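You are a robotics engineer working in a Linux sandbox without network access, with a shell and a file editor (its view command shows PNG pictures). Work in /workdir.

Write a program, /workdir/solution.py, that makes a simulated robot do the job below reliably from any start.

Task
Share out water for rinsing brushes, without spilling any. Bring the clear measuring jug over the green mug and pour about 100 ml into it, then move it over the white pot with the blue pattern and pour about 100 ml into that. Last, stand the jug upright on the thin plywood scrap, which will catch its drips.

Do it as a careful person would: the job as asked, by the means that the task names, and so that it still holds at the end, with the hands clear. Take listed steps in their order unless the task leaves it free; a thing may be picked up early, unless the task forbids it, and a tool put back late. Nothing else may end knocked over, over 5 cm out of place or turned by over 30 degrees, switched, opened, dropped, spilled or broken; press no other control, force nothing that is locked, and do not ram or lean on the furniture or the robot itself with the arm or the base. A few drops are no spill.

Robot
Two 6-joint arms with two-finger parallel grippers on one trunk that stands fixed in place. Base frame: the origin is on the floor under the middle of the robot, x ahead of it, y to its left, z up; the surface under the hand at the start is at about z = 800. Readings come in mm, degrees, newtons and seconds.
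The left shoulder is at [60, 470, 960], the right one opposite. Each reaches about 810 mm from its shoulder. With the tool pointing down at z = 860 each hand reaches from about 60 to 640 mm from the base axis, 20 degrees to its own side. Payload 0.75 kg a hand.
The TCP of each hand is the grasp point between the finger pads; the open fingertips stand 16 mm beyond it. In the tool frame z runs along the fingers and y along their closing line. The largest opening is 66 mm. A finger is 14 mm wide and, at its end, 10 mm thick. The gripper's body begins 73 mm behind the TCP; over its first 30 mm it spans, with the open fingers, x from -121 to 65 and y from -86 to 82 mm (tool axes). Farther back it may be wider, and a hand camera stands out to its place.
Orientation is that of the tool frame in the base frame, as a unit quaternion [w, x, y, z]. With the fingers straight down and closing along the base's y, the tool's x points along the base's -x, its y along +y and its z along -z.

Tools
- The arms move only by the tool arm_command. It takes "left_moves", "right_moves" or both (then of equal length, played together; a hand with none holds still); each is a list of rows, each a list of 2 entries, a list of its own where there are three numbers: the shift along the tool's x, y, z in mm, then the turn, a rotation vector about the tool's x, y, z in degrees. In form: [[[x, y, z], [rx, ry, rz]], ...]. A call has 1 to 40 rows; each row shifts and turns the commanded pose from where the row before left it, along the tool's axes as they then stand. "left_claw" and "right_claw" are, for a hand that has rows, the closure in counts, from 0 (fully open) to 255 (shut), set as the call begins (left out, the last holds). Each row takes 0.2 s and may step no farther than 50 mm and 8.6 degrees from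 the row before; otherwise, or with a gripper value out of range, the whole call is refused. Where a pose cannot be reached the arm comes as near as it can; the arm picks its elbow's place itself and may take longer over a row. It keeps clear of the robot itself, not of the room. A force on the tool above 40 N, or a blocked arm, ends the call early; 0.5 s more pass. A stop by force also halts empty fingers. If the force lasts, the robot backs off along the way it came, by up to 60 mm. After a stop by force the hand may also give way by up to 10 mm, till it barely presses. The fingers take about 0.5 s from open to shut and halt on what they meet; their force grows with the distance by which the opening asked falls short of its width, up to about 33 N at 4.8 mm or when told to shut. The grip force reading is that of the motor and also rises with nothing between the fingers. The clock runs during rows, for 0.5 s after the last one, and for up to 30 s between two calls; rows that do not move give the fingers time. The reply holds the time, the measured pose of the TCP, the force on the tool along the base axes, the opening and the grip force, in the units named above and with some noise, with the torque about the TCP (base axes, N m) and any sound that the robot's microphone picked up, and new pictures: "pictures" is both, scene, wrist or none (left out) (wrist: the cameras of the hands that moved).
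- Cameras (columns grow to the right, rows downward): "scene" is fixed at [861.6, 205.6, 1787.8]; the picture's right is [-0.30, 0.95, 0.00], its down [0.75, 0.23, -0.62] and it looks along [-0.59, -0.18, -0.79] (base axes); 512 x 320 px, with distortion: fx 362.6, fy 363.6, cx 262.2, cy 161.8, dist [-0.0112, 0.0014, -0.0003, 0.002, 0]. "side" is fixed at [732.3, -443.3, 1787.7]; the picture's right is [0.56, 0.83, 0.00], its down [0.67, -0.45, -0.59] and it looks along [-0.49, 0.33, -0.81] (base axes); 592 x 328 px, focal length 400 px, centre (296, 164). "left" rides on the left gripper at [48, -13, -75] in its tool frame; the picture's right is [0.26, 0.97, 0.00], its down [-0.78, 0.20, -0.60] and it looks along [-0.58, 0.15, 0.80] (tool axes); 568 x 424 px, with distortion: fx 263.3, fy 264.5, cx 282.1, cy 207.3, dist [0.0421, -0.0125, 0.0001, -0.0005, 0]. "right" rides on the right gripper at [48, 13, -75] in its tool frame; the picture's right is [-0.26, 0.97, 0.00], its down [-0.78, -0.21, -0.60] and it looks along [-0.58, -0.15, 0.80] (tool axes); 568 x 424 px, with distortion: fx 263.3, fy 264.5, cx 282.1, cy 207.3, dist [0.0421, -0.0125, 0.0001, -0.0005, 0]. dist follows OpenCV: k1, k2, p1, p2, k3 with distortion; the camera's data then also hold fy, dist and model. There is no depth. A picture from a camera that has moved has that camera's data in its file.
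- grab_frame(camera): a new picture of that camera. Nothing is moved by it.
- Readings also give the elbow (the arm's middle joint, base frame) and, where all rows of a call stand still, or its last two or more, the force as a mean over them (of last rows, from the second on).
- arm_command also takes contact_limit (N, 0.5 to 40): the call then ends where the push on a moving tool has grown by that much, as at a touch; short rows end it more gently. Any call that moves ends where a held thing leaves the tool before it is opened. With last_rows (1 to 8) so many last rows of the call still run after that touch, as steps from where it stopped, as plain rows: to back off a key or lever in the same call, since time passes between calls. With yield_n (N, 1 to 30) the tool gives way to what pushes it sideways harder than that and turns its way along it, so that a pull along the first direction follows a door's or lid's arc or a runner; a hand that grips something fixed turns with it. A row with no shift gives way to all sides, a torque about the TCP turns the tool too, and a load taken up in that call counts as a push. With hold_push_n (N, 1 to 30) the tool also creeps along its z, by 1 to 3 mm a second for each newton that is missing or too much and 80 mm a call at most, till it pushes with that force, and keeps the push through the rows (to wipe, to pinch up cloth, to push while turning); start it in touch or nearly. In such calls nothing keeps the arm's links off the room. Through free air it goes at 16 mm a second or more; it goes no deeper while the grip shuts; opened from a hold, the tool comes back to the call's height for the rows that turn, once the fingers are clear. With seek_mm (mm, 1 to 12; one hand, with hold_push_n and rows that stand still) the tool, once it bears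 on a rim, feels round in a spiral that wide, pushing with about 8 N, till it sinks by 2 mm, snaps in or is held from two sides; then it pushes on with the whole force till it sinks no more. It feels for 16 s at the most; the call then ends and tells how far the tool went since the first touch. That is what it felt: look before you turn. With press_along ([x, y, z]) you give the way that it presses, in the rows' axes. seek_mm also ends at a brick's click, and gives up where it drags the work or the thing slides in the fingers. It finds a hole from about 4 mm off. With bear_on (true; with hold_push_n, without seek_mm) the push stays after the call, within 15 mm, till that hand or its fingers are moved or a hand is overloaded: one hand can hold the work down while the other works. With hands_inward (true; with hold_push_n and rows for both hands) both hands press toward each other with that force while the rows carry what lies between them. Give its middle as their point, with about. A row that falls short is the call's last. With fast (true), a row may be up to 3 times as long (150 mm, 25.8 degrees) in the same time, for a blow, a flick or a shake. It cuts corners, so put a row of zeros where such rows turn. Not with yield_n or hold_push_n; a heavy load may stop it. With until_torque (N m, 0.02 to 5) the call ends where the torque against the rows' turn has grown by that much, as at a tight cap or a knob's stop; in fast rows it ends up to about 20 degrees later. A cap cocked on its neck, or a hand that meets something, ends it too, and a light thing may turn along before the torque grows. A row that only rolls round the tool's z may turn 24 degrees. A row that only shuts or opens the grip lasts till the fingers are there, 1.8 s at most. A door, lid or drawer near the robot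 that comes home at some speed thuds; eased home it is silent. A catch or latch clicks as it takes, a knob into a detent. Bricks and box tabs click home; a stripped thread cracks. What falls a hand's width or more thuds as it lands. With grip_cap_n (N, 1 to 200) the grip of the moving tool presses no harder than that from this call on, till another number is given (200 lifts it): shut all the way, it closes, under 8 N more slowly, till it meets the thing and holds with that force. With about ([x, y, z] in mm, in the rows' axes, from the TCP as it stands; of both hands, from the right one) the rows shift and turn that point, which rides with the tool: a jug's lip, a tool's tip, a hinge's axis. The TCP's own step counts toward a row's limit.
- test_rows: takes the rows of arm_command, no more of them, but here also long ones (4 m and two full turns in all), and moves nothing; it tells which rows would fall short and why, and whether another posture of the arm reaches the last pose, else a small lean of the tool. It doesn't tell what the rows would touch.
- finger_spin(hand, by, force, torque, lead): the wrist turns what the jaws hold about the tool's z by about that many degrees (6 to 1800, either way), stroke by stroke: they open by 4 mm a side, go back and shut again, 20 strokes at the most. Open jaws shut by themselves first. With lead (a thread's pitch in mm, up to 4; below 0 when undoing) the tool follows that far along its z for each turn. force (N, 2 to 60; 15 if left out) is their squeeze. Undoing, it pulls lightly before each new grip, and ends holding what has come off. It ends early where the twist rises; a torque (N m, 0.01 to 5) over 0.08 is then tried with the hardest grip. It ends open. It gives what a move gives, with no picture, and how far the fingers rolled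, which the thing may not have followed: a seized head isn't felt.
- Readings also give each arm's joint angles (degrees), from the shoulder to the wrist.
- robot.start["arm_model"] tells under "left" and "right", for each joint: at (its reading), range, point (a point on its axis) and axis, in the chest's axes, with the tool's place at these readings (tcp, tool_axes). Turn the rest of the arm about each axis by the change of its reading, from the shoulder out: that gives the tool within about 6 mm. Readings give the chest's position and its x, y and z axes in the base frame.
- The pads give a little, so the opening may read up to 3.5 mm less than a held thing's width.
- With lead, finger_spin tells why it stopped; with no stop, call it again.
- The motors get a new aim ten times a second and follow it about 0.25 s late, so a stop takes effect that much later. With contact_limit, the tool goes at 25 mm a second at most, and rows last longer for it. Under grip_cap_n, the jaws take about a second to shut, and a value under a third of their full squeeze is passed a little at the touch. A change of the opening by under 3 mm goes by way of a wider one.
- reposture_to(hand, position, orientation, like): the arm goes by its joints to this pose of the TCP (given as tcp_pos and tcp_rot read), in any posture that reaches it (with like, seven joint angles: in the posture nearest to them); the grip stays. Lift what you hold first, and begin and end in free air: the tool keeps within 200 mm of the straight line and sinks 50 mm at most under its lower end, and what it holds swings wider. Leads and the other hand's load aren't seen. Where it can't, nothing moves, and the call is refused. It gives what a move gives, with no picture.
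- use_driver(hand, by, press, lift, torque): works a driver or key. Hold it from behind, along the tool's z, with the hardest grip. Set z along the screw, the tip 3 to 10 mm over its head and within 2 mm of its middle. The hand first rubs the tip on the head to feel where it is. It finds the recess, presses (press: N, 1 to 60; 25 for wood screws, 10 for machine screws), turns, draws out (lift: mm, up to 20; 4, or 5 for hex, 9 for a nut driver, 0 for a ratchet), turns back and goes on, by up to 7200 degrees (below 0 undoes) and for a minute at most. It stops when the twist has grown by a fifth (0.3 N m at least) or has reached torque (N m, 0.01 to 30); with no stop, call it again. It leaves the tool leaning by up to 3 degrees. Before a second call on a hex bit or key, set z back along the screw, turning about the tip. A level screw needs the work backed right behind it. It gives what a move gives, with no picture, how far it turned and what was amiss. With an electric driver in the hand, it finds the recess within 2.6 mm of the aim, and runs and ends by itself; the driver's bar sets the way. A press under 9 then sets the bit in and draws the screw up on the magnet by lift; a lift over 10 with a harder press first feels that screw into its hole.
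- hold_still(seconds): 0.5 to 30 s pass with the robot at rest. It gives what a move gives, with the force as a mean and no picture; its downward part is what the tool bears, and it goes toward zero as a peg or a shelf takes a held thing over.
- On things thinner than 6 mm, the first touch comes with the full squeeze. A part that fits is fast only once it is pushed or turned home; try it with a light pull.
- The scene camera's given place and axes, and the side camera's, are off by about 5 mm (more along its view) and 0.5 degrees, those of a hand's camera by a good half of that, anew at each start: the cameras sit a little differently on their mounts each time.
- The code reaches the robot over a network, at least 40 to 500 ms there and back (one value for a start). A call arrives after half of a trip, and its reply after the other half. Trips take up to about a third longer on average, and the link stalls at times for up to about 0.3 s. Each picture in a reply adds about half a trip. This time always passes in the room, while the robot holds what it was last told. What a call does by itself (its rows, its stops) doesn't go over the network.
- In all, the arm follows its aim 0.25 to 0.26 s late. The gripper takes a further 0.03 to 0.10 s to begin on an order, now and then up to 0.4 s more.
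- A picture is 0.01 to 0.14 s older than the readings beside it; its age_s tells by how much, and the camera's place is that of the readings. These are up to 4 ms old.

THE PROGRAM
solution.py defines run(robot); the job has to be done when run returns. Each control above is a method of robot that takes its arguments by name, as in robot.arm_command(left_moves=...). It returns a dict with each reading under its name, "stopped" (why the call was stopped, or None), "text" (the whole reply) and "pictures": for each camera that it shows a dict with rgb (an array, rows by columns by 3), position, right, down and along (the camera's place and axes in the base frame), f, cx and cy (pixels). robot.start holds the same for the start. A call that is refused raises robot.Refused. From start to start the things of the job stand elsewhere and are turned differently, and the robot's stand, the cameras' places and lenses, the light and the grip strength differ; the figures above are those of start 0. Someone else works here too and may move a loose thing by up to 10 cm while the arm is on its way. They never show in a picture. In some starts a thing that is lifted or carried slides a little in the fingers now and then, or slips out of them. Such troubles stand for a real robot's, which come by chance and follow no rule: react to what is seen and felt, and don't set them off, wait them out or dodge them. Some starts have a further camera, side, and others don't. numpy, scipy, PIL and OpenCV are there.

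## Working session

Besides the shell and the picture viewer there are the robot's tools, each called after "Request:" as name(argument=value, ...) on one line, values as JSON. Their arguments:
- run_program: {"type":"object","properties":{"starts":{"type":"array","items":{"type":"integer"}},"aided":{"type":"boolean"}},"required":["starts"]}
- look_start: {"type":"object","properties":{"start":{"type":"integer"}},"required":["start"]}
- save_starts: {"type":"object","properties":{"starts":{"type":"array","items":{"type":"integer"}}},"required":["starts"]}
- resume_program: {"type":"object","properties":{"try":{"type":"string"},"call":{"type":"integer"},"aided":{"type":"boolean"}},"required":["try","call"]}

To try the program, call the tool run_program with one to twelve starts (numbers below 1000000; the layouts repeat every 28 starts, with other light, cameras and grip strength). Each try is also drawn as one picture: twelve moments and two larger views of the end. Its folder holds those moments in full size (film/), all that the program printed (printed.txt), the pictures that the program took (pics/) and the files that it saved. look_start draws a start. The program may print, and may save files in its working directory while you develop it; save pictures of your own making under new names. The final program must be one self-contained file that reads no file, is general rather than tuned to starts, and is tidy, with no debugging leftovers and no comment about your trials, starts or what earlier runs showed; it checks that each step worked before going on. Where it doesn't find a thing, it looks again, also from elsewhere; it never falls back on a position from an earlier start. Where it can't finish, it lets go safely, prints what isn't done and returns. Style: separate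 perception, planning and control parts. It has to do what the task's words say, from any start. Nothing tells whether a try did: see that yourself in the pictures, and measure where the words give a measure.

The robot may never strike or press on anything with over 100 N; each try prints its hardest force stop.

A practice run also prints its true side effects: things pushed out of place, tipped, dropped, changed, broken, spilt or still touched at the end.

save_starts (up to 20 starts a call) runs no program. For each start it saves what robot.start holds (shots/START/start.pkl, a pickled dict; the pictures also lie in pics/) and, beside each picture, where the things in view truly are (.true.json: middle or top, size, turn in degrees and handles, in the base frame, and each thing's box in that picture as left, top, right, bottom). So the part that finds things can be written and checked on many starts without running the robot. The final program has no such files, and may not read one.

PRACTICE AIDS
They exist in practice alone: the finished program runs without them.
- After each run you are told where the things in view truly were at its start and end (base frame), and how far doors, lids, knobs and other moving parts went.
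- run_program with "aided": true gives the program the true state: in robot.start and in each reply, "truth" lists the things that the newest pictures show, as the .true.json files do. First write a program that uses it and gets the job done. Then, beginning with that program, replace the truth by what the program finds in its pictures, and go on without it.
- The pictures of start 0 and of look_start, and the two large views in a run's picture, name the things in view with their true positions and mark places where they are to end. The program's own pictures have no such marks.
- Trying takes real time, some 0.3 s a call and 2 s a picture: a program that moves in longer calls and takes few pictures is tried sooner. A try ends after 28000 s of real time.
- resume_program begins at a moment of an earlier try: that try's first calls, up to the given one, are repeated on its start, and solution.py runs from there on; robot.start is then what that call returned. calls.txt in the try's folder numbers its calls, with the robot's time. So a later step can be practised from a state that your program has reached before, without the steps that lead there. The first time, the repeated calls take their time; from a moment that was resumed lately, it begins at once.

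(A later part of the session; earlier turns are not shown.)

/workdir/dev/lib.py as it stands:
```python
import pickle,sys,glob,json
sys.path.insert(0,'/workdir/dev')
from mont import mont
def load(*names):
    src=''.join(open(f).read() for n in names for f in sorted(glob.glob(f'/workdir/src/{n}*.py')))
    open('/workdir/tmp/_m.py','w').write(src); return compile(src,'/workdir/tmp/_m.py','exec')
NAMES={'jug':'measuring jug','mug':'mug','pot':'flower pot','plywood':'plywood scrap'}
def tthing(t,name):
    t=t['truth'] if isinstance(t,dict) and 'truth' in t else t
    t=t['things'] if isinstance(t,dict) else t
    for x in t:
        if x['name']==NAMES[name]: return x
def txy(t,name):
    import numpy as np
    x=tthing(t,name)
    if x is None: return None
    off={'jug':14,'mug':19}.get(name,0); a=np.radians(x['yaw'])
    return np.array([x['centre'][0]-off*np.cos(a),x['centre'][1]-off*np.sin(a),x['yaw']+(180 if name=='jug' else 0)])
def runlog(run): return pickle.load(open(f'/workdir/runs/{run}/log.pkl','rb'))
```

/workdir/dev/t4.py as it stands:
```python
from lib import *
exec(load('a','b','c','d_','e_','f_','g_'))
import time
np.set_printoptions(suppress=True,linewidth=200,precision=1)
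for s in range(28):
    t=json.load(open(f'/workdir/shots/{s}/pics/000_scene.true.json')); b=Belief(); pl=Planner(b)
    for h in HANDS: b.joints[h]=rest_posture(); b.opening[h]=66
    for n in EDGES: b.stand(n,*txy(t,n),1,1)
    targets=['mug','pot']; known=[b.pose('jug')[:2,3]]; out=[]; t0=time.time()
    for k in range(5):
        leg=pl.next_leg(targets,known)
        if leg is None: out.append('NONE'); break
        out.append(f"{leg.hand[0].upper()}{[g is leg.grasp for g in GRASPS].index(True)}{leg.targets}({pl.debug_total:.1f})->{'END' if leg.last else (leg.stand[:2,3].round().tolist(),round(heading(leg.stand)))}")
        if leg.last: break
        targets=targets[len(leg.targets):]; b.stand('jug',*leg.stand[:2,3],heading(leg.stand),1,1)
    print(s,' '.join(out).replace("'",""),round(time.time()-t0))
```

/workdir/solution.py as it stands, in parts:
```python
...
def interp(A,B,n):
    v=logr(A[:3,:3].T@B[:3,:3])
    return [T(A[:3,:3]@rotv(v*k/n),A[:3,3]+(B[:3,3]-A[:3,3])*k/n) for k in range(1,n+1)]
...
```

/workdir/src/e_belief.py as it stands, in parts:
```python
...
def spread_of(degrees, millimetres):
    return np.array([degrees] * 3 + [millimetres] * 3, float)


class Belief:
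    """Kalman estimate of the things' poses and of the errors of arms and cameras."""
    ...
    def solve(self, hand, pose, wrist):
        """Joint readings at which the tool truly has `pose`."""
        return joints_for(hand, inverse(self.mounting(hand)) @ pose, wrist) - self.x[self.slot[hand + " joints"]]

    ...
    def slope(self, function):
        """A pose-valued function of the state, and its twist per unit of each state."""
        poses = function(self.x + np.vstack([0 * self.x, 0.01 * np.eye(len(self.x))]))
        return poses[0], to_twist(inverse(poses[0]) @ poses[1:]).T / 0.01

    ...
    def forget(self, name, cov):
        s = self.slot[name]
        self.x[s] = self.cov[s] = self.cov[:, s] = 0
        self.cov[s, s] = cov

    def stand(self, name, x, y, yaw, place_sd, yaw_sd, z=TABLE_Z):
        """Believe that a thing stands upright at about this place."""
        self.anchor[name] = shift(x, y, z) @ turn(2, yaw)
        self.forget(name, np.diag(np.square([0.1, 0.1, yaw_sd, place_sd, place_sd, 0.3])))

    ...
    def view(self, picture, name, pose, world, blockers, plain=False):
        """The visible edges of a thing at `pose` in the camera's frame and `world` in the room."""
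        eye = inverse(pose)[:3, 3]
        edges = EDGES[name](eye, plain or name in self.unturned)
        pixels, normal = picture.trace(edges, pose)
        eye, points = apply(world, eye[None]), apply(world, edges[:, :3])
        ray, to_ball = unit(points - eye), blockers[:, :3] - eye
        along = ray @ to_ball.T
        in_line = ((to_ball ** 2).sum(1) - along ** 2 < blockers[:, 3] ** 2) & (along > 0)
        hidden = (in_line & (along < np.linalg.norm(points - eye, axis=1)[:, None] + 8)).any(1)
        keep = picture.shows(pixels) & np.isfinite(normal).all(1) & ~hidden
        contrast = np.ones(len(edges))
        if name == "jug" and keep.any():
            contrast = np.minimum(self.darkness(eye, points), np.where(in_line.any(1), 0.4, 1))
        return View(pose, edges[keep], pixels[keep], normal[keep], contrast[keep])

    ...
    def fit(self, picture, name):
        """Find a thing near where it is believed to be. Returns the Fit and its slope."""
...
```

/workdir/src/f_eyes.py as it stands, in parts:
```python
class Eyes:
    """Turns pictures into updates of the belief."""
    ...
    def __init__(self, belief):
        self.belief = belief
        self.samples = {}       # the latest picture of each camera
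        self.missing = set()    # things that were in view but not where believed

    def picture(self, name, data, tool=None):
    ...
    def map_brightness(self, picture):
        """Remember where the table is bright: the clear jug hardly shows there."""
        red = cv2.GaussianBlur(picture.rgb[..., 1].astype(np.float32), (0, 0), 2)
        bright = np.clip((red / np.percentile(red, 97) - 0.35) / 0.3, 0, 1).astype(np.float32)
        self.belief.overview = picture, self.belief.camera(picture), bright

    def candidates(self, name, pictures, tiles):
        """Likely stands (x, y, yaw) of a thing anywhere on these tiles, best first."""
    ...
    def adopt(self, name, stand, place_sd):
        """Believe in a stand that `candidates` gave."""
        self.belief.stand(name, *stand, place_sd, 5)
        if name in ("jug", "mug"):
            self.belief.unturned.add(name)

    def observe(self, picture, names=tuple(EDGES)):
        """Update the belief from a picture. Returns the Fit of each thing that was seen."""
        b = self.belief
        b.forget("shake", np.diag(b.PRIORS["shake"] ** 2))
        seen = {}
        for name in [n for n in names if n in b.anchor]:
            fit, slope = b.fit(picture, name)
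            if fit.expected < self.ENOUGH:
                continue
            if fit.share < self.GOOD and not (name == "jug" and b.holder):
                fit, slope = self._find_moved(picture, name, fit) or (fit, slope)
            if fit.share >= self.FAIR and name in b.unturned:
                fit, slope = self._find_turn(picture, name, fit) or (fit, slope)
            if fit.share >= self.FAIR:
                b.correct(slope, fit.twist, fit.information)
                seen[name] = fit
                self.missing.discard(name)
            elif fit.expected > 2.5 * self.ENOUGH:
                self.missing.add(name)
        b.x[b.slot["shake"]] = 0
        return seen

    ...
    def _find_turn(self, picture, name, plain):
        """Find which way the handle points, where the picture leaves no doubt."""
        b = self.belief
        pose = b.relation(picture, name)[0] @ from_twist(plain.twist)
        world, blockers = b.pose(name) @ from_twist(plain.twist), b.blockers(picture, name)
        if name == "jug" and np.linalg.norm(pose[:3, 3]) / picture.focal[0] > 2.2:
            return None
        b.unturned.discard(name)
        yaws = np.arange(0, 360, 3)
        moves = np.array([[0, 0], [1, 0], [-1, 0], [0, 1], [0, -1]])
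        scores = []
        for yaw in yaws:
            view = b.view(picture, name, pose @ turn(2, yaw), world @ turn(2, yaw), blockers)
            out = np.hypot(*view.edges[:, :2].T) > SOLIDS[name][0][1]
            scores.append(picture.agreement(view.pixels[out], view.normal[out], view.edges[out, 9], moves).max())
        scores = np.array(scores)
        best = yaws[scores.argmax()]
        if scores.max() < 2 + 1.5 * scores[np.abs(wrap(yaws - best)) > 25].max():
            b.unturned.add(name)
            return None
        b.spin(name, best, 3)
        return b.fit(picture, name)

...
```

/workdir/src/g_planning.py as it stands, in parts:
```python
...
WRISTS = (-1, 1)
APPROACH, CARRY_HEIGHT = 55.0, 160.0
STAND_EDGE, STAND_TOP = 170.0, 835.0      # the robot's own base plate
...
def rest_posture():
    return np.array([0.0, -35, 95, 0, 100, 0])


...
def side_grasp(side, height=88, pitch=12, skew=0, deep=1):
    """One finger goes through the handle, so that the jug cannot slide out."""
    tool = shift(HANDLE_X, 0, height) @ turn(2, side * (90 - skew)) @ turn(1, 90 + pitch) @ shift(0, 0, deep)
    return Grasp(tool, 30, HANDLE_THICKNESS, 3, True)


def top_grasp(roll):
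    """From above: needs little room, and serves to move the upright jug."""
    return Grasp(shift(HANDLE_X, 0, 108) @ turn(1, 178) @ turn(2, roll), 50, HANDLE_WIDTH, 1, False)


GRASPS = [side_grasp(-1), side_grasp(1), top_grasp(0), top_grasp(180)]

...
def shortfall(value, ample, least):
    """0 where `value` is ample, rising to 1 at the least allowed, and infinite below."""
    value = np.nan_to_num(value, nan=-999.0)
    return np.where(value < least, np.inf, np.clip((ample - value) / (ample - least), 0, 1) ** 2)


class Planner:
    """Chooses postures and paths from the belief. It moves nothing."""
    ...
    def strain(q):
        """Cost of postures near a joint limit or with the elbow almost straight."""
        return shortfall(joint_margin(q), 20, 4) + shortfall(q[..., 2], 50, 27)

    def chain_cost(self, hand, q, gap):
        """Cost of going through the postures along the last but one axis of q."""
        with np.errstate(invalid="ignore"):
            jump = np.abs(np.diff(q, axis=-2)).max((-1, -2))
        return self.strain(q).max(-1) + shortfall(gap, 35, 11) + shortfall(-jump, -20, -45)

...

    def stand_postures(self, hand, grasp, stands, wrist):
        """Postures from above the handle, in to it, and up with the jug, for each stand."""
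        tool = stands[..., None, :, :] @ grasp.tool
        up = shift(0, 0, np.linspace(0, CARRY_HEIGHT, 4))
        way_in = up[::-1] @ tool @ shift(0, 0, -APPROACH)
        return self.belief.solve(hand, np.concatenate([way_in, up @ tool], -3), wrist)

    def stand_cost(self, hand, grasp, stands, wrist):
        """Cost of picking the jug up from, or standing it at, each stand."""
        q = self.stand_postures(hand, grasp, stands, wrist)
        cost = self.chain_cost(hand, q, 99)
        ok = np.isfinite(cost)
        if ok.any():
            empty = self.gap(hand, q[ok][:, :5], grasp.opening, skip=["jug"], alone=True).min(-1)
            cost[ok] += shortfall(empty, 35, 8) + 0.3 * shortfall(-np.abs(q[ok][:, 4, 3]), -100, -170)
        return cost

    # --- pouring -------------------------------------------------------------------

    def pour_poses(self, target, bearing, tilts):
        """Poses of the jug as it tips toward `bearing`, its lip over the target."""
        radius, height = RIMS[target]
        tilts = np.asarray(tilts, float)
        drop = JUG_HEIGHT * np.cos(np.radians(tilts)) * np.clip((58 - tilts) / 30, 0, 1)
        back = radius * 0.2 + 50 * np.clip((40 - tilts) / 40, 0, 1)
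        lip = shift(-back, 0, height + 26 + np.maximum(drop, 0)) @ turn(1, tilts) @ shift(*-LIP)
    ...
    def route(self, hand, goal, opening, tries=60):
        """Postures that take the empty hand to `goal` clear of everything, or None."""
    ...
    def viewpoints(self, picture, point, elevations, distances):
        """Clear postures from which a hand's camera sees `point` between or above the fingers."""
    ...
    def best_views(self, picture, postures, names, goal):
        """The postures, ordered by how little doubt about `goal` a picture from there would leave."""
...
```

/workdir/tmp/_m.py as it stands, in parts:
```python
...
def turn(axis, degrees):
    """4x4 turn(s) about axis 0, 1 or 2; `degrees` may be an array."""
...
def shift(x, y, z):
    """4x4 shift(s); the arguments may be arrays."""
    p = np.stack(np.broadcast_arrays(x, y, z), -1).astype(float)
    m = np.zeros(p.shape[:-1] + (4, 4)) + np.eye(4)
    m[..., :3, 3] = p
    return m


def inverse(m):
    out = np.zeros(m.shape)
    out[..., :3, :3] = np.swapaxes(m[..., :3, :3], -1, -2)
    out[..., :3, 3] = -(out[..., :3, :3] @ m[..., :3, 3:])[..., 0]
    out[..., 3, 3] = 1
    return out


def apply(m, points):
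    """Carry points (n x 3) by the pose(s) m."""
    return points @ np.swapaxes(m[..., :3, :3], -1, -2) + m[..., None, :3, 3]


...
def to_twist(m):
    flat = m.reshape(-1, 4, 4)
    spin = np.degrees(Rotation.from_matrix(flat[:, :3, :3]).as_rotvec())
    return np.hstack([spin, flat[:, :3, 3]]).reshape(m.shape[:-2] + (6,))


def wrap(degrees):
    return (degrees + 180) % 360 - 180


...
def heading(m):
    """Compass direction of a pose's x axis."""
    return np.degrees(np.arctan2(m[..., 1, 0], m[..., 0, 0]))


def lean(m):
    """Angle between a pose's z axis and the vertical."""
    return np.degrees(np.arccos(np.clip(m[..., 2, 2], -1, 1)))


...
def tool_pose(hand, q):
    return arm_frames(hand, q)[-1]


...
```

```bash
cd /workdir/src; python - <<'E'
s=open('g_planning.py').read()
a=s.index('    def stand_postures'); b=s.index('    # --- pouring')
s=s[:a]+'''    def stand_postures(self, hand, grasp, stands, wrist):
        """Postures on the way in to the handle, and on the way up with the jug, for each stand."""
        tool = stands[..., None, :, :] @ grasp.tool
        way_in = self.belief.solve(hand, tool @ shift(0, 0, np.linspace(-APPROACH, 0, 3)), wrist)
        return way_in, self.belief.solve(hand, shift(0, 0, LIFTS) @ tool, wrist)

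    def stand_cost(self, hand, grasp, stands, wrist):
        """Cost of picking the jug up from, or standing it at, each stand."""
        way_in, way_up = self.stand_postures(hand, grasp, stands, wrist)
        cost = self.chain_cost(np.concatenate([way_in, way_up[:, :3]], 1), 99)
        ok = np.isfinite(cost)
        if ok.any():
            gap = self.gap(hand, way_in[ok], grasp.opening, skip=["jug"], alone=True).min(-1)
            cost[ok] += (shortfall(gap, 35, 8) + 0.3 * shortfall(-np.abs(way_in[ok, -1, 3]), -100, -170)
                         + 0.1 * np.isinf(self.strain(way_up[ok])).sum(-1))
        return cost

'''+s[b:]
s=s.replace("APPROACH, CARRY_HEIGHT = 55.0, 160.0","APPROACH = 55.0\nLIFTS = np.arange(0.0, 161, 20)")
s=s.replace("def chain_cost(self, hand, q, gap)","def chain_cost(self, q, gap)").replace("self.chain_cost(hand, q,","self.chain_cost(q,")
s=s.replace("GRASPS = [side_grasp(-1), side_grasp(1), top_grasp(0), top_grasp(180)]","GRASPS = [side_grasp(side, pitch=pitch, skew=skew) for pitch, skew in ((12, 0), (26, 10)) for side in (-1, 1)]\nGRASPS += [top_grasp(0), top_grasp(180)]")
open('g_planning.py','w').write(s)
s=open('f_eyes.py').read()
s=s.replace('''    def observe(self, picture, names=tuple(EDGES)):
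        """Update the belief from a picture. Returns the Fit of each thing that was seen."""''','''    def observe(self, picture, focus=()):
        """Update the belief from a picture. Returns the Fit of each thing that was seen.

        Things in `focus` are also looked for nearby, in case they have been moved.
        """''')
s=s.replace("for name in [n for n in names if n in b.anchor]:","for name in [n for n in EDGES if n in b.anchor]:")
s=s.replace('''if fit.share < self.GOOD and not (name == "jug" and b.holder):''','''if name in focus and fit.share < self.GOOD and not (name == "jug" and b.holder):''')
s=s.replace('''            if fit.share >= self.FAIR:
                b.correct''','''            if fit.share >= (self.FAIR if name in focus else self.GOOD - 0.1):
                b.correct''')
s=s.replace('''                self.missing.discard(name)
            elif fit.expected > 2.5 * self.ENOUGH:
                self.missing.add(name)
''','').replace('''        self.missing = set()    # things that were in view but not where believed
''','')
s=s.replace("picture.focal[0] > 2.2","picture.focal[0] > 1.6")
open('f_eyes.py','w').write(s)
s=open('e_belief.py').read()
s=s.replace('''        if name == "jug" and keep.any():''','''        if name in ("jug", "pot") and keep.any():''')
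open('e_belief.py','w').write(s)
E
cat > h_control.py <<'E'


# =============================================================================
# Control
# =============================================================================

class Trouble(Exception):
    """A step did not work."""


def read_pose(reply, hand):
    w, x, y, z = reply[hand + "_tcp_rot"]
    pose = shift(*reply[hand + "_tcp_pos"])
    pose[:3, :3] = Rotation.from_quat([x, y, z, w]).as_matrix()
    return pose


class Arms:
    """Drives the arms along joint paths, making up for the joints' friction and sag."""

    LAG = np.array([0.05, 0.9, 0.35, 0.1, 0.2, 0.15])    # degrees by which a moving joint trails
    BRISK, CAREFUL, SLOW = (44, 8.0), (24, 4.5), (8, 2.0)  # mm and degrees per row
    ROWS = 40

    def __init__(self, robot, belief):
        self.robot, self.belief = robot, belief
        self.read, self.order, self.aim = {}, {}, {}
        self.sag = {hand: np.zeros(6) for hand in HANDS}
        self.trail = {hand: np.zeros(6) for hand in HANDS}
        self.note(robot.start)
        for hand in HANDS:
            self.synchronise(hand)

    def note(self, reply):
        for hand in HANDS:
            self.read[hand] = read_pose(reply, hand)
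            self.belief.joints[hand] = np.delete(np.array(reply[hand + "_joint angles"], float), 2)
            self.belief.opening[hand] = reply[hand + "_grip_width"]
        self.reply = reply
        return reply

    def synchronise(self, hand):
        """Make the robot's commanded pose a known one: rows only say how to change it."""
        q = self.belief.joints[hand]
        pose = tool_pose(hand, q + self.sag[hand])
        x, y, z, w = Rotation.from_matrix(pose[:3, :3]).as_quat().tolist()
        try:
            self.note(self.robot.reposture_to(hand=hand, position=pose[:3, 3].tolist(), orientation=[w, x, y, z],
                                              like=np.insert(q + self.sag[hand], 2, 0).tolist()))
        except self.robot.Refused:
            pose = self.read[hand]
        self.order[hand], self.aim[hand], self.trail[hand] = pose, q, np.zeros(6)

    def send(self, hand, postures, rest=2, **options):
        """One call: a row for each posture, then `rest` rows that stand still."""
        poses = [self.order[hand]]
        for q in postures:
            self.trail[hand] = np.clip(self.trail[hand] + (q - self.aim[hand]) / 0.25, -1, 1)
            self.aim[hand] = q
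            poses.append(tool_pose(hand, q + self.sag[hand] + self.LAG * self.trail[hand]))
        poses = np.array(poses + poses[-1:] * rest)
        rows = [[t[3:].tolist(), t[:3].tolist()] for t in to_twist(inverse(poses[:-1]) @ poses[1:])]
        reply = self.note(self.robot.arm_command(**{hand + "_moves": rows}, **options))
        self.order[hand] = poses[-1]
        miss = to_twist(inverse(poses[-1]) @ self.read[hand])
        if reply["stopped"] or np.linalg.norm(miss[3:]) > 60:
            self.synchronise(hand)
            raise Trouble(f"the {hand} arm was stopped: {reply['stopped'] or 'it fell short'}")
        return reply

    def follow(self, hand, path, speed, **options):
        """Go along a path of postures, easing in and out."""
        path = np.vstack([self.aim[hand], path[1:]])
        poses = tool_pose(hand, path)
        steps = to_twist(inverse(poses[:-1]) @ poses[1:])
        rows = np.max([np.linalg.norm(steps[:, 3:], axis=1) / speed[0],
                       np.linalg.norm(steps[:, :3], axis=1) / speed[1],
                       np.abs(np.diff(path, axis=0)).max(1) / (1.6 * speed[1])], 0)
        along = np.r_[0, np.cumsum(rows + 1e-6)]
        calls = math.ceil(along[-1] / (self.ROWS - 9))
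        count = math.ceil(along[-1] / calls) + 4
        pace = np.minimum(np.minimum(np.arange(count) + 1, count - np.arange(count)), 4)
        for call in range(calls):
            marks = (call + pace.cumsum() / pace.sum()) * along[-1] / calls
            postures = np.stack([np.interp(marks, along, joint) for joint in path.T], -1)
            reply = self.send(hand, postures, **(options if call == calls - 1 else {}))
        return reply

    def settle(self, hand, tolerance=1.5, tries=4):
        """Nudge the arm until it reads the posture aimed at."""
        for _ in range(tries):
            error = self.aim[hand] - self.belief.joints[hand]
            miss = to_twist(inverse(tool_pose(hand, self.aim[hand])) @ self.read[hand])
            if np.linalg.norm(miss * spread_of(1.8, 1)) < tolerance:
                return
            error = np.clip(np.where(np.abs(error) > 0.12, error, 0), -2.5, 2.5)
            self.sag[hand] = self.sag[hand] + 0.9 * error
            self.trail[hand] = np.where(error == 0, self.trail[hand], 0.75 * np.sign(error) + 0.25 * self.trail[hand])
            self.send(hand, [self.aim[hand]], rest=2)

    def fingers(self, hand, opening):
        """Set the fingers' opening (0 shuts them hard) and return the width that results."""
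        claw = round(255 * (1 - opening / FULL_OPENING))
        self.send(hand, [], rest=5, **{hand + "_claw": claw})
        return self.belief.opening[hand]

    def wait(self, seconds):
        self.note(self.robot.hold_still(seconds=seconds))

    def photograph(self, camera):
        """A new picture, together with fresh readings."""
        if camera in HANDS:
            return self.send(camera, [], rest=1, pictures="wrist")["pictures"][camera]
        return self.robot.grab_frame(camera=camera)["pictures"][camera]
E
cat > i_job.py <<'E'


# =============================================================================
# The job
# =============================================================================

class Job:
    TILES = list(itertools.product(range(240, 661, 60), range(-620, 450, 60)))

    def __init__(self, robot):
        self.start = robot.start
        self.belief = Belief()
        self.eyes = Eyes(self.belief)
        self.planner = Planner(self.belief)
        self.fixed = [name for name in ("scene", "side") if name in robot.start["pictures"]]
        self.arms = Arms(robot, self.belief)

    # --- moving and looking ---------------------------------------------------------

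    def go(self, hand, posture):
        """Take the empty hand to a posture. False if no clear way is found."""
        pieces = self.planner.route(hand, posture, self.belief.opening[hand])
        for piece in pieces or ():
            self.arms.follow(hand, piece, Arms.BRISK)
        return pieces is not None

    def rest(self, hand):
        if np.abs(self.belief.joints[hand] - rest_posture()).max() > 4 and not self.go(hand, rest_posture()):
            raise Trouble(f"no clear way to draw back the {hand} arm")

    def snap(self, camera):
        data = self.arms.photograph(camera)
        return self.eyes.picture(camera, data, self.arms.read.get(camera))

    def look(self, hand, point, names, goal, elevations=(42, 58, 75), distances=(230, 310, 390)):
        """Move a hand to the best place to see the named things. Returns picture and Fits."""
        if self.belief.opening[hand] < FULL_OPENING - 3:
            self.arms.fingers(hand, FULL_OPENING)
        sample = self.eyes.samples[hand]
        postures = self.planner.viewpoints(sample, point, elevations, distances)[:50]
        for posture in self.planner.best_views(sample, postures, names, goal)[:5]:
            if self.go(hand, posture):
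                picture = self.snap(hand)
                return picture, self.eyes.observe(picture, names)
        return None, {}

    def survey(self):
        """Find all four things."""
        b, eyes = self.belief, self.eyes
        first = [self.snap(hand) for hand in HANDS]
        for hand in HANDS:
            self.rest(hand)
        pictures = [self.snap(camera) for camera in self.fixed]
        eyes.map_brightness(pictures[0])
        for name in EDGES:
            eyes.adopt(name, eyes.candidates(name, pictures, self.TILES)[0], 20)
        for picture in pictures + first:
            eyes.observe(picture)
E
cd ../dev; cat > hook.py <<'E'


# ---- development only ----
import pickle, time
_NAMES={'jug':'measuring jug','mug':'mug','pot':'flower pot','plywood':'plywood scrap'}
class _Log:
    def __init__(s,robot): s._r=robot; s.start=robot.start; s.Refused=robot.Refused; s.calls=[('start',{},robot.start)]; s.truth={}; s.take(robot.start)
    def take(s,r):
        for x in r.get('truth') or []: s.truth[x['name']]=x
    def __getattr__(s,name):
        def call(**kw):
            try: r=getattr(s._r,name)(**kw)
            except s.Refused as e:
                s.calls.append((name,kw,{'refused':str(e)})); print('REFUSED',name,str(e)[:200]); raise
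            s.calls.append((name,kw,r)); s.take(r); return r
        return call
    def save(s): pickle.dump(s.calls,open('calls.pkl','wb'))
def _true(log,name):
    x=log.truth[_NAMES[name]]; off={'jug':14,'mug':19}.get(name,0); a=np.radians(x['yaw'])
    return np.array([x['centre'][0]-off*np.cos(a),x['centre'][1]-off*np.sin(a),x['yaw']+(180 if name=='jug' else 0)])
def _r(v,n=0): return np.round(np.asarray(v,float),n).tolist() if n else np.round(np.asarray(v,float)).astype(int).tolist()
E
cat > x1.py <<'E'
def run(robot):
    log=_Log(robot)
    try: _run(log)
    finally: log.save()
def _run(log):
    j=Job(log); b=j.belief; A=j.arms; P=j.planner; j.survey()
    top=lambda:b.pose('jug')[:3,3]+[0,0,90]
    for k in range(3):
        if 'jug' in b.unturned: j.look('right',top(),['jug'],lambda x:inverse(b.tool('right',None,x))@b.pose('jug',x),(75,85),(230,300))
    def jugerr():
        t=_true(log,'jug'); m=_true(log,'mug'); return _r([*(b.pose('jug')[:2,3]-t[:2]),wrap(heading(b.pose('jug'))-t[2])],1)
    print('jug',jugerr(),b.unturned)
    def inhand(tag,H,grasp):
        log.grab_frame(camera='scene'); t=log.truth['measuring jug']; off=np.r_[_OFF,0]
        K=inverse(b.tool(H)@inverse(grasp.tool)); c=apply(K,np.array([t['centre']])+off)[0]; h=apply(K,np.array(t['handles'])+off)[0]; v=c-h
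        print(f"  {tag} c{_r(c-[-14,0,72.5])} h{_r(h-[-94.5,0,80])} droop {-math.degrees(math.atan2(v[2],v[0]))-5.3:.0f} yaw {math.degrees(math.atan2(v[1],v[0])):.0f} tilt {t['tilt']}/{lean(inverse(K)):.0f} w{b.opening[H]:.1f} f{A.reply[H+'_grip_force']:.0f}")
    for pitch,skew in ((12,0),(26,10),(38,17)):
        opts=[(P.stand_cost(H,g,b.pose('jug')[None],w)[0]+(H=='left'),H,s,w,g) for H in HANDS for s in(-1,1) for w in WRISTS for g in [side_grasp(s,pitch=pitch,skew=skew)]]
        c,H,s,w,g=min(opts,key=lambda o:o[0]); print('grasp',pitch,skew,H,s,w,round(c,1))
        if not np.isfinite(c): continue
        j.rest(OTHER[H])
        for k in range(4):
            q=P.stand_postures(H,g,b.pose('jug'),w)[0][-1]; goal=lambda x:inverse(b.tool(H,q,x))@b.pose('jug',x)@g.tool
            S=b.slope(goal)[1]; sd=np.sqrt(np.diag(S@b.cov@S.T))
            if np.linalg.norm(sd[3:])<2.5 and k: break
            pic,seen=j.look(H,top(),['jug'],goal)
        global _OFF; _OFF=np.mean([b.pose(n)[:2,3]-_true(log,n)[:2] for n in('mug','pot','plywood')],0)
        print('  looks',k,'sd',_r(sd,1),'jug',jugerr(),'off',_r(_OFF,1))
        A.fingers(H,g.opening); way_in,way_up=P.stand_postures(H,g,b.pose('jug'),w)
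        if not j.go(H,way_in[0]): print('no route'); continue
        A.settle(H); A.follow(H,way_in,A.SLOW); A.settle(H); inhand('in',H,g)
        A.fingers(H,0); inhand('shut',H,g); stand=b.pose('jug'); b.anchor['jug']=g.hanging; b.forget('jug',np.eye(6)); b.holder=H; sag=A.sag[H].copy()
        up=way_up[np.isfinite(P.strain(way_up))]; A.follow(H,up,A.SLOW); A.settle(H); inhand('lift',H,g); print('  sag',_r(A.sag[H]-sag,1))
        M=b.tool(H,up[-1])@inverse(g.tool); piv=shift(HANDLE_X,0,88)
        for a in(-25,35,0):
            Q=b.solve(H,M@piv@turn(1,np.linspace(lean(b.tool(H)@inverse(g.tool))*np.sign((inverse(M)@b.tool(H)@inverse(g.tool))[0,2]),a,12))@inverse(piv)@g.tool,w)
            if not np.isfinite(P.chain_cost(Q,99)): print('  skip',a); continue
            A.follow(H,Q,A.CAREFUL); inhand(f't{a}',H,g)
        A.follow(H,up[::-1][:-1],A.CAREFUL); A.settle(H); A.sag[H]=(A.sag[H]+sag)/2; A.follow(H,up[:2][::-1],A.SLOW); A.sag[H]=sag; A.send(H,[A.aim[H]]); inhand('down',H,g)
        A.fingers(H,g.opening); A.follow(H,way_in[::-1],A.SLOW); b.holder=None; b.stand('jug',*stand[:2,3],heading(stand),8,8)
        log.grab_frame(camera='scene'); print('  left at',jugerr())
E
cat > build.sh <<'E'
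#!/bin/bash
cd /workdir/dev; cat ../src/[a-z]_*.py > ../solution.py; for f in "$@"; do cat $f >> ../solution.py; done; python -m pyflakes ../solution.py 2>/dev/null; python -m py_compile ../solution.py
E
chmod +x build.sh; ./build.sh hook.py x1.py; python t4.py | cut -c1-130
```

```text
0 R2[mug, pot](1.4)->END 1
1 R3[mug, pot](1.0)->END 1
2 R3[mug, pot](1.3)->END 1
3 NONE 1
4 R3[mug, pot](3.2)->([465.0, -65.0], 0) L2[](0.0)->END 1
5 R2[mug, pot](1.8)->END 1
6 R0[mug, pot](1.8)->END 1
7 R3[mug, pot](3.0)->([360.0, -85.0], 0) L2[](0.0)->END 1
8 L2[mug](3.0)->([390.0, 5.0], 60) R2[pot](0.9)->END 2
9 R3[mug, pot](1.2)->END 1
10 R4[](6.9)->([390.0, -40.0], 0) R3[mug, pot](1.1)->END 2
11 R3[mug, pot](1.0)->END 1
12 R2[mug, pot](1.0)->END 1
13 L3[mug](4.1)->([360.0, -130.0], -105) R3[pot](1.3)->END 2
14 R3[mug, pot](1.2)->END 1
15 R3[mug, pot](3.0)->([450.0, -130.0], 0) L2[](0.0)->END 1
16 R1[mug, pot](1.6)->END 1
17 R3[mug, pot](1.0)->END 1
18 R0[mug, pot](1.3)->END 1
19 R2[mug, pot](1.1)->END 1
20 R3[mug, pot](1.4)->END 1
21 R2[mug, pot](1.1)->END 1
22 R0[](6.9)->([446.0, -11.0], 60) L2[mug](4.3)->([420.0, 95.0], 75) R2[pot](2.2)->END 2
23 R2[mug, pot](3.1)->([420.0, -130.0], 30) L2[](0.0)->END 1
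24 R0[mug, pot](3.7)->([450.0, -85.0], 45) L2[](0.0)->END 1
25 R2[mug, pot](1.1)->END 2
26 R3[mug, pot](1.2)->END 2
27 R3[mug, pot](1.0)->END 1
```

```bash
cd /workdir; ls; wc -l src/* dev/*; cat dev/build.sh
```

```text
__pycache__
crops.py
dev
mont.py
pics
runs
shots
solution.py
src
start0
tmp
tools_list.py
       81 src/a_geometry.py
       79 src/b_robot.py
      137 src/c_things.py
      105 src/d_picture.py
      243 src/e_belief.py
      121 src/f_eyes.py
      362 src/g_planning.py
      114 src/h_control.py
       58 src/i_job.py
      116 dev/base.py
        2 dev/build.sh
       20 dev/e1.py
       15 dev/e2.py
       14 dev/e3.py
        9 dev/e4.py
       19 dev/e5.py
       24 dev/e6.py
       29 dev/e7.py
       45 dev/exp.py
       22 dev/f1.py
       76 dev/geo0.py
        9 dev/geo1.pkl
       72 dev/geo1.py
       21 dev/hook.py
   475320 dev/id0.pkl
       52 dev/id0.py
       45 dev/id1.py
   475681 dev/id2.pkl
       39 dev/id2.py
       31 dev/id3.py
       19 dev/lib.py
       14 dev/mont.py
        1 dev/pr.sh
       16 dev/s3.py
        7 dev/s4.py
       17 dev/s6.py
       17 dev/s7.py
       16 dev/s8.py
       11 dev/showlog.py
       17 dev/t1.py
       16 dev/t2.py
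       28 dev/t3.py
       16 dev/t4.py
        3 dev/use.sh
       14 dev/w1.py
       41 dev/x1.py
   953214 total
#!/bin/bash
cd /workdir/dev; cat ../src/[a-z]_*.py > ../solution.py; for f in "$@"; do cat $f >> ../solution.py; done; python -m pyflakes ../solution.py 2>/dev/null; python -m py_compile ../solution.py
```

```bash
cd /workdir; cat src/a_geometry.py src/b_robot.py src/c_things.py
```

```text
"""Share out water from the measuring jug, then stand the jug on the plywood.

Parts: geometry, robot model, models of the things, perception, planning,
control, and the job that ties them together. Units: mm, degrees, ml, seconds.
"""
import itertools
import math
from dataclasses import dataclass, field

import cv2
import numpy as np
from scipy.spatial.transform import Rotation


# =============================================================================
# Geometry
# =============================================================================

def turn(axis, degrees):
    """4x4 turn(s) about axis 0, 1 or 2; `degrees` may be an array."""
    a = np.radians(np.asarray(degrees, float))
    i, j = (axis + 1) % 3, (axis + 2) % 3
    m = np.zeros(a.shape + (4, 4))
    m[..., axis, axis] = m[..., 3, 3] = 1
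    m[..., i, i] = m[..., j, j] = np.cos(a)
    m[..., j, i] = np.sin(a)
    m[..., i, j] = -m[..., j, i]
    return m


def shift(x, y, z):
    """4x4 shift(s); the arguments may be arrays."""
    p = np.stack(np.broadcast_arrays(x, y, z), -1).astype(float)
    m = np.zeros(p.shape[:-1] + (4, 4)) + np.eye(4)
    m[..., :3, 3] = p
    return m


def inverse(m):
    out = np.zeros(m.shape)
    out[..., :3, :3] = np.swapaxes(m[..., :3, :3], -1, -2)
    out[..., :3, 3] = -(out[..., :3, :3] @ m[..., :3, 3:])[..., 0]
    out[..., 3, 3] = 1
    return out


def apply(m, points):
    """Carry points (n x 3) by the pose(s) m."""
    return points @ np.swapaxes(m[..., :3, :3], -1, -2) + m[..., None, :3, 3]


def from_twist(twist):
    """Pose(s) from rotation vector (degrees) and shift."""
    twist = np.asarray(twist, float)
    m = shift(twist[..., 3], twist[..., 4], twist[..., 5])
    m[..., :3, :3] = Rotation.from_rotvec(np.radians(twist[..., :3])).as_matrix()
    return m


def to_twist(m):
    flat = m.reshape(-1, 4, 4)
    spin = np.degrees(Rotation.from_matrix(flat[:, :3, :3]).as_rotvec())
    return np.hstack([spin, flat[:, :3, 3]]).reshape(m.shape[:-2] + (6,))


def wrap(degrees):
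    return (degrees + 180) % 360 - 180


def unit(v):
    return v / (np.linalg.norm(v, axis=-1, keepdims=True) + 1e-12)


def heading(m):
    """Compass direction of a pose's x axis."""
    return np.degrees(np.arctan2(m[..., 1, 0], m[..., 0, 0]))


def lean(m):
    """Angle between a pose's z axis and the vertical."""
    return np.degrees(np.arccos(np.clip(m[..., 2, 2], -1, 1)))


# =============================================================================
# Robot model
# =============================================================================

HANDS = ("left", "right")
OTHER = {"left": "right", "right": "left"}
MIRROR = {"left": -1, "right": 1}
SHOULDER = {"left": np.array([60.0, 470, 960]), "right": np.array([60.0, -470, 960])}
UPPER_ARM, UPPER_ARM_BEND = math.hypot(300, 60), math.degrees(math.atan2(60, 300))
FOREARM, HAND_LENGTH = 300.0, 199.8
JOINT_RANGE = np.array([[-175, 175], [-104, 70], [2, 178], [-175, 175], [-105, 126], [-175, 175]])
FULL_OPENING = 66.2


def arm_frames(hand, q):
    """Frames of the six links for joint angles q (... x 6); the last is the tool."""
    q, s = np.asarray(q, float), MIRROR[hand]
    steps = (shift(*SHOULDER[hand]) @ turn(2, s * q[..., 0]),
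             turn(1, q[..., 1]),
             shift(60, 0, 300) @ turn(1, q[..., 2] - 90),
             shift(200, 0, 0) @ turn(0, s * q[..., 3]),
             shift(FOREARM - 200, 0, 0) @ turn(1, q[..., 4]),
             shift(HAND_LENGTH, 0, 0) @ turn(0, s * q[..., 5]) @ turn(1, 90))
    return list(itertools.accumulate(steps, np.matmul))


def tool_pose(hand, q):
    return arm_frames(hand, q)[-1]


def joints_for(hand, pose, wrist):
    """Joint angles for tool pose(s), the wrist bent down (+1) or up (-1); NaN if too far."""
    s = MIRROR[hand]
    w = pose[..., :3, 3] - HAND_LENGTH * pose[..., :3, 2] - SHOULDER[hand]
    swing = np.degrees(np.arctan2(w[..., 1], w[..., 0]))
    d = np.linalg.norm(w, axis=-1)
    with np.errstate(invalid="ignore"):
        bend = np.arccos((d * d - UPPER_ARM ** 2 - FOREARM ** 2) / (2 * UPPER_ARM * FOREARM))
        rise = np.arcsin(w[..., 2] / d) + np.arccos(
            (d * d + UPPER_ARM ** 2 - FOREARM ** 2) / (2 * UPPER_ARM * d))
    shoulder = 90 - np.degrees(rise) - UPPER_ARM_BEND
    elbow = np.degrees(bend) + UPPER_ARM_BEND
    m = turn(1, 90 - shoulder - elbow) @ turn(2, -swing) @ pose @ turn(1, -90)
    pitch = wrist * np.degrees(np.arccos(np.clip(m[..., 0, 0], -1, 1)))
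    twist = np.degrees(np.arctan2(wrist * m[..., 1, 0], -wrist * m[..., 2, 0]))
    roll = np.degrees(np.arctan2(wrist * m[..., 0, 1], wrist * m[..., 0, 2]))
    return np.stack([s * swing, shoulder, elbow, s * twist, pitch, s * roll], -1)


def joint_margin(q):
    """Degrees left to the nearest joint limit; very low where there is no posture."""
    room = np.minimum(q - JOINT_RANGE[:, 0], JOINT_RANGE[:, 1] - q).min(-1)
    return np.nan_to_num(room, nan=-999.0)


def hand_balls(opening):
    """Balls (x, y, z, radius) that fill the hand, in the tool frame; the first eight are fingers."""
    half = opening / 2
    fingers = [(0, side * (half + out), z, r) for side in (-1, 1)
               for out, z, r in ((3, 10, 6), (5, -6, 11), (9, -28, 19), (13, -54, 26))]
    rail = [(x, y, -88, 16) for x in (-9, 9) for y in (-68, -45, -15, 15, 45, 68)]
    fittings = [(54, -10, -82, 15), (54, 10, -82, 15), (-50, 0, -130, 22),
                (-92, -10, -118, 31), (-92, 10, -118, 31), (0, 0, -125, 40), (0, 0, -165, 40)]
    return np.array(fingers + rail + fittings, float)


FOREARM_BALLS = np.array([(x, 0, 0, 42) for x in range(0, 301, 50)], float)
UPPER_ARM_BALLS = np.array([(0, 0, z, 48) for z in range(0, 301, 60)], float)


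def arm_balls(frames, opening):
    """Balls (... x n x 4) that fill the hand, the forearm and the upper arm, in that order."""
    parts = []
    for link, balls in ((5, hand_balls(opening)), (2, FOREARM_BALLS), (1, UPPER_ARM_BALLS)):
        centres = apply(frames[link], balls[:, :3])
        parts.append(np.concatenate([centres, 0 * centres[..., :1] + balls[:, 3:]], -1))
    return np.concatenate(parts, -2)


# =============================================================================
# Models of the things (origin: middle of the foot; jug spout and mug handle on +x)
# =============================================================================

TABLE_Z = 800.0
CLEAR, GREEN, PALE, TAN = range(4)      # colour features in which an edge may show

JUG_HEIGHT, JUG_FOOT, JUG_TOP, JUG_SPOUT = 145.0, 49.8, 59.7, 11.6
JUG_FLOOR, JUG_WALL = 3.0, 1.8
HANDLE_X, HANDLE_TOP, HANDLE_END, HANDLE_BEND = -94.6, 132.5, 42.0, 16.6
HANDLE_WIDTH, HANDLE_THICKNESS = 22.0, 12.0
LIP = np.array([JUG_TOP + JUG_SPOUT, 0, JUG_HEIGHT])
MUG_RADIUS, MUG_HEIGHT = 39.0, 95.0
POT_RADIUS, POT_HEIGHT = 82.3, 125.0
PLYWOOD_SIZE = (171.2, 114.8, 6.0)

# Upright cylinders (x, radius, height) that contain each thing.
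SOLIDS = {"jug": [(0, 61, 146), (58, 14, 146), (-72, 13, 139), (-90, 13, 139)],
          "mug": [(0, 40, 95), (50, 12, 91), (66, 12, 82)],
          "pot": [(0, 84, 125)],
          "plywood": []}


def circle(radius, z, angles):
    c, s = np.cos(angles), np.sin(angles)
    return np.stack([radius * c, radius * s, z + 0 * c], -1)


def around(n):
    return (np.arange(n) + 0.5) * 2 * np.pi / n - np.pi


def jug_radius(z):
    return JUG_FOOT + (JUG_TOP - JUG_FOOT) * z / JUG_HEIGHT


def jug_rim(angles, spout=JUG_SPOUT):
    return circle(JUG_TOP + spout * np.exp(-(angles / 0.31) ** 2), JUG_HEIGHT, angles)


def edge(points, along, inward, feature):
    """Rows of: point, direction of the edge, direction to its bright side, feature."""
    return np.column_stack([points, along, inward, np.full(len(points), feature)])


def ring_edge(points, feature):
    along = unit(np.roll(points, -1, 0) - np.roll(points, 1, 0))
    return edge(points, along, along[:, [1, 0, 2]] * [-1, 1, 0], feature)


def body_edge(eye, foot_radius, top_radius, height, corner, feature, n):
    """Silhouette of a tapered, round body with a rounded foot, seen from `eye`."""
    taper = (top_radius - foot_radius) / height
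    rows = []
    reach = (foot_radius + taper * eye[2]) / (math.hypot(eye[0], eye[1]) + 1e-9)
    z = np.linspace(corner, height, n + 2)[1:-1]
    for side in (-1, 1) if abs(reach) < 0.97 else ():
        a = np.full(n, math.atan2(eye[1], eye[0]) + side * math.acos(reach))
        out = circle(1, 0, a)
        rows.append(edge(circle(foot_radius + taper * z, z, a), out * taper + [0, 0, 1], -out, feature))
    a = around(4 * n)
    out = circle(1, 0, a)
    core = circle(foot_radius + taper * corner - corner, corner, a)
    across, up = ((eye - core) * out).sum(1), eye[2] - corner
    slope = np.arctan2(up, across) - np.arccos(np.minimum(corner / np.hypot(across, up), 1))
    normal = out * np.cos(slope)[:, None] + np.sin(slope)[:, None] * [0, 0, 1]
    foot = edge(core + corner * normal, circle(1, 0, a + np.pi / 2), -normal, feature)
    return np.vstack(rows + [foot[(slope < -taper) & (slope > -np.pi / 2)]])


def handle_edge(eye, x, z, half_width, half_thickness, feature):
    """Silhouette of an oval bar that runs through the points (x, 0, z)."""
    spine = np.stack([x, 0 * x, z], -1)
    along = unit(np.gradient(spine, axis=0))
    flat = along[:, ::-1] * [-1, 0, 1]
    normal = unit(np.cross(along, eye - spine))
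    a, b = half_width * normal[:, 1:2], half_thickness * (normal * flat).sum(1, keepdims=True)
    offset = (half_width * a * [0, 1, 0] + half_thickness * b * flat) / (np.hypot(a, b) + 1e-9)
    side_on = np.abs((along * unit(eye - spine)).sum(1)) < 0.97
    return np.vstack([edge(spine + s * offset, along, -s * normal, feature)[side_on] for s in (-1, 1)])


def clear_of_body(eye, edges, radius, height):
    """The edges whose line of sight misses an upright cylinder on the origin."""
    points = edges[:, :3]
    ray = points[:, None] + np.linspace(-160, 160, 41)[:, None] * unit(eye - points)[:, None]
    inside = (np.hypot(ray[..., 0], ray[..., 1]) < radius) & (np.abs(ray[..., 2] - height / 2) < height / 2)
    return edges[~inside.any(1)]


def jug_edges(eye, plain):
    """Edges to be seen from `eye`; `plain` leaves out what depends on the thing's turn."""
    a = around(60)
    rim = ring_edge(jug_rim(a, 0 if plain else JUG_SPOUT), CLEAR)
    far = (circle(1, (JUG_FOOT - JUG_TOP) / JUG_HEIGHT, a) * (eye - rim[:, :3])).sum(1) < 0
    body = body_edge(eye, JUG_FOOT, JUG_TOP, JUG_HEIGHT, 3.7, CLEAR, 14)
    if plain:
        return np.vstack([rim[far], body])
    under_spout = (np.abs(body[:, 1]) < 0.75 * body[:, 0]) & (body[:, 2] > 80)
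    bend = np.linspace(0, np.pi / 2, 5)[1:-1]
    x0, z0 = HANDLE_X + HANDLE_BEND, HANDLE_TOP - HANDLE_BEND
    x = np.r_[np.linspace(-63, x0, 5), x0 - HANDLE_BEND * np.sin(bend), np.full(11, HANDLE_X)]
    z = np.r_[np.full(5, HANDLE_TOP), z0 + HANDLE_BEND * np.cos(bend), np.linspace(z0, HANDLE_END + 6, 11)]
    handle = handle_edge(eye, x, z, HANDLE_WIDTH / 2, HANDLE_THICKNESS / 2, CLEAR)
    return np.vstack([rim[far], body[~under_spout], handle])


def mug_edges(eye, plain):
    rows = [ring_edge(circle(MUG_RADIUS, MUG_HEIGHT - 0.4, around(40)), PALE),
            body_edge(eye, MUG_RADIUS, MUG_RADIUS, MUG_HEIGHT, 7.7, GREEN, 9)]
    if not plain:
        a = np.linspace(-1.25, 1.25, 11)
        handle = handle_edge(eye, 40.1 + 31 * np.cos(a), 55 + 31 * np.sin(a), 7.2, 4.6, GREEN)
        rows.append(clear_of_body(eye, handle, MUG_RADIUS + 2, MUG_HEIGHT))
    return np.vstack(rows)


def pot_edges(eye, plain):
    return np.vstack([ring_edge(circle(POT_RADIUS, POT_HEIGHT - 2, around(60)), CLEAR),
                      body_edge(eye, 73.6, POT_RADIUS, POT_HEIGHT - 5, 27, CLEAR, 9)])


def plywood_edges(eye, plain):
    length, width, thickness = PLYWOOD_SIZE
    rows = []
    for quarter, (reach, half) in enumerate([(length / 2, width / 2), (width / 2, length / 2)] * 2):
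        frame = turn(2, 90 * quarter)
        y = np.linspace(6 - half, half - 6, round(half / 4))
        z = thickness if eye @ frame[:3, 0] < reach else 0.7 * thickness
        points = apply(frame, np.stack([reach + 0 * y, y, z + 0 * y], -1))
        rows.append(edge(points, 0 * points + frame[:3, 1], 0 * points - frame[:3, 0], TAN))
    return np.vstack(rows)


EDGES = {"mug": mug_edges, "plywood": plywood_edges, "pot": pot_edges, "jug": jug_edges}
```

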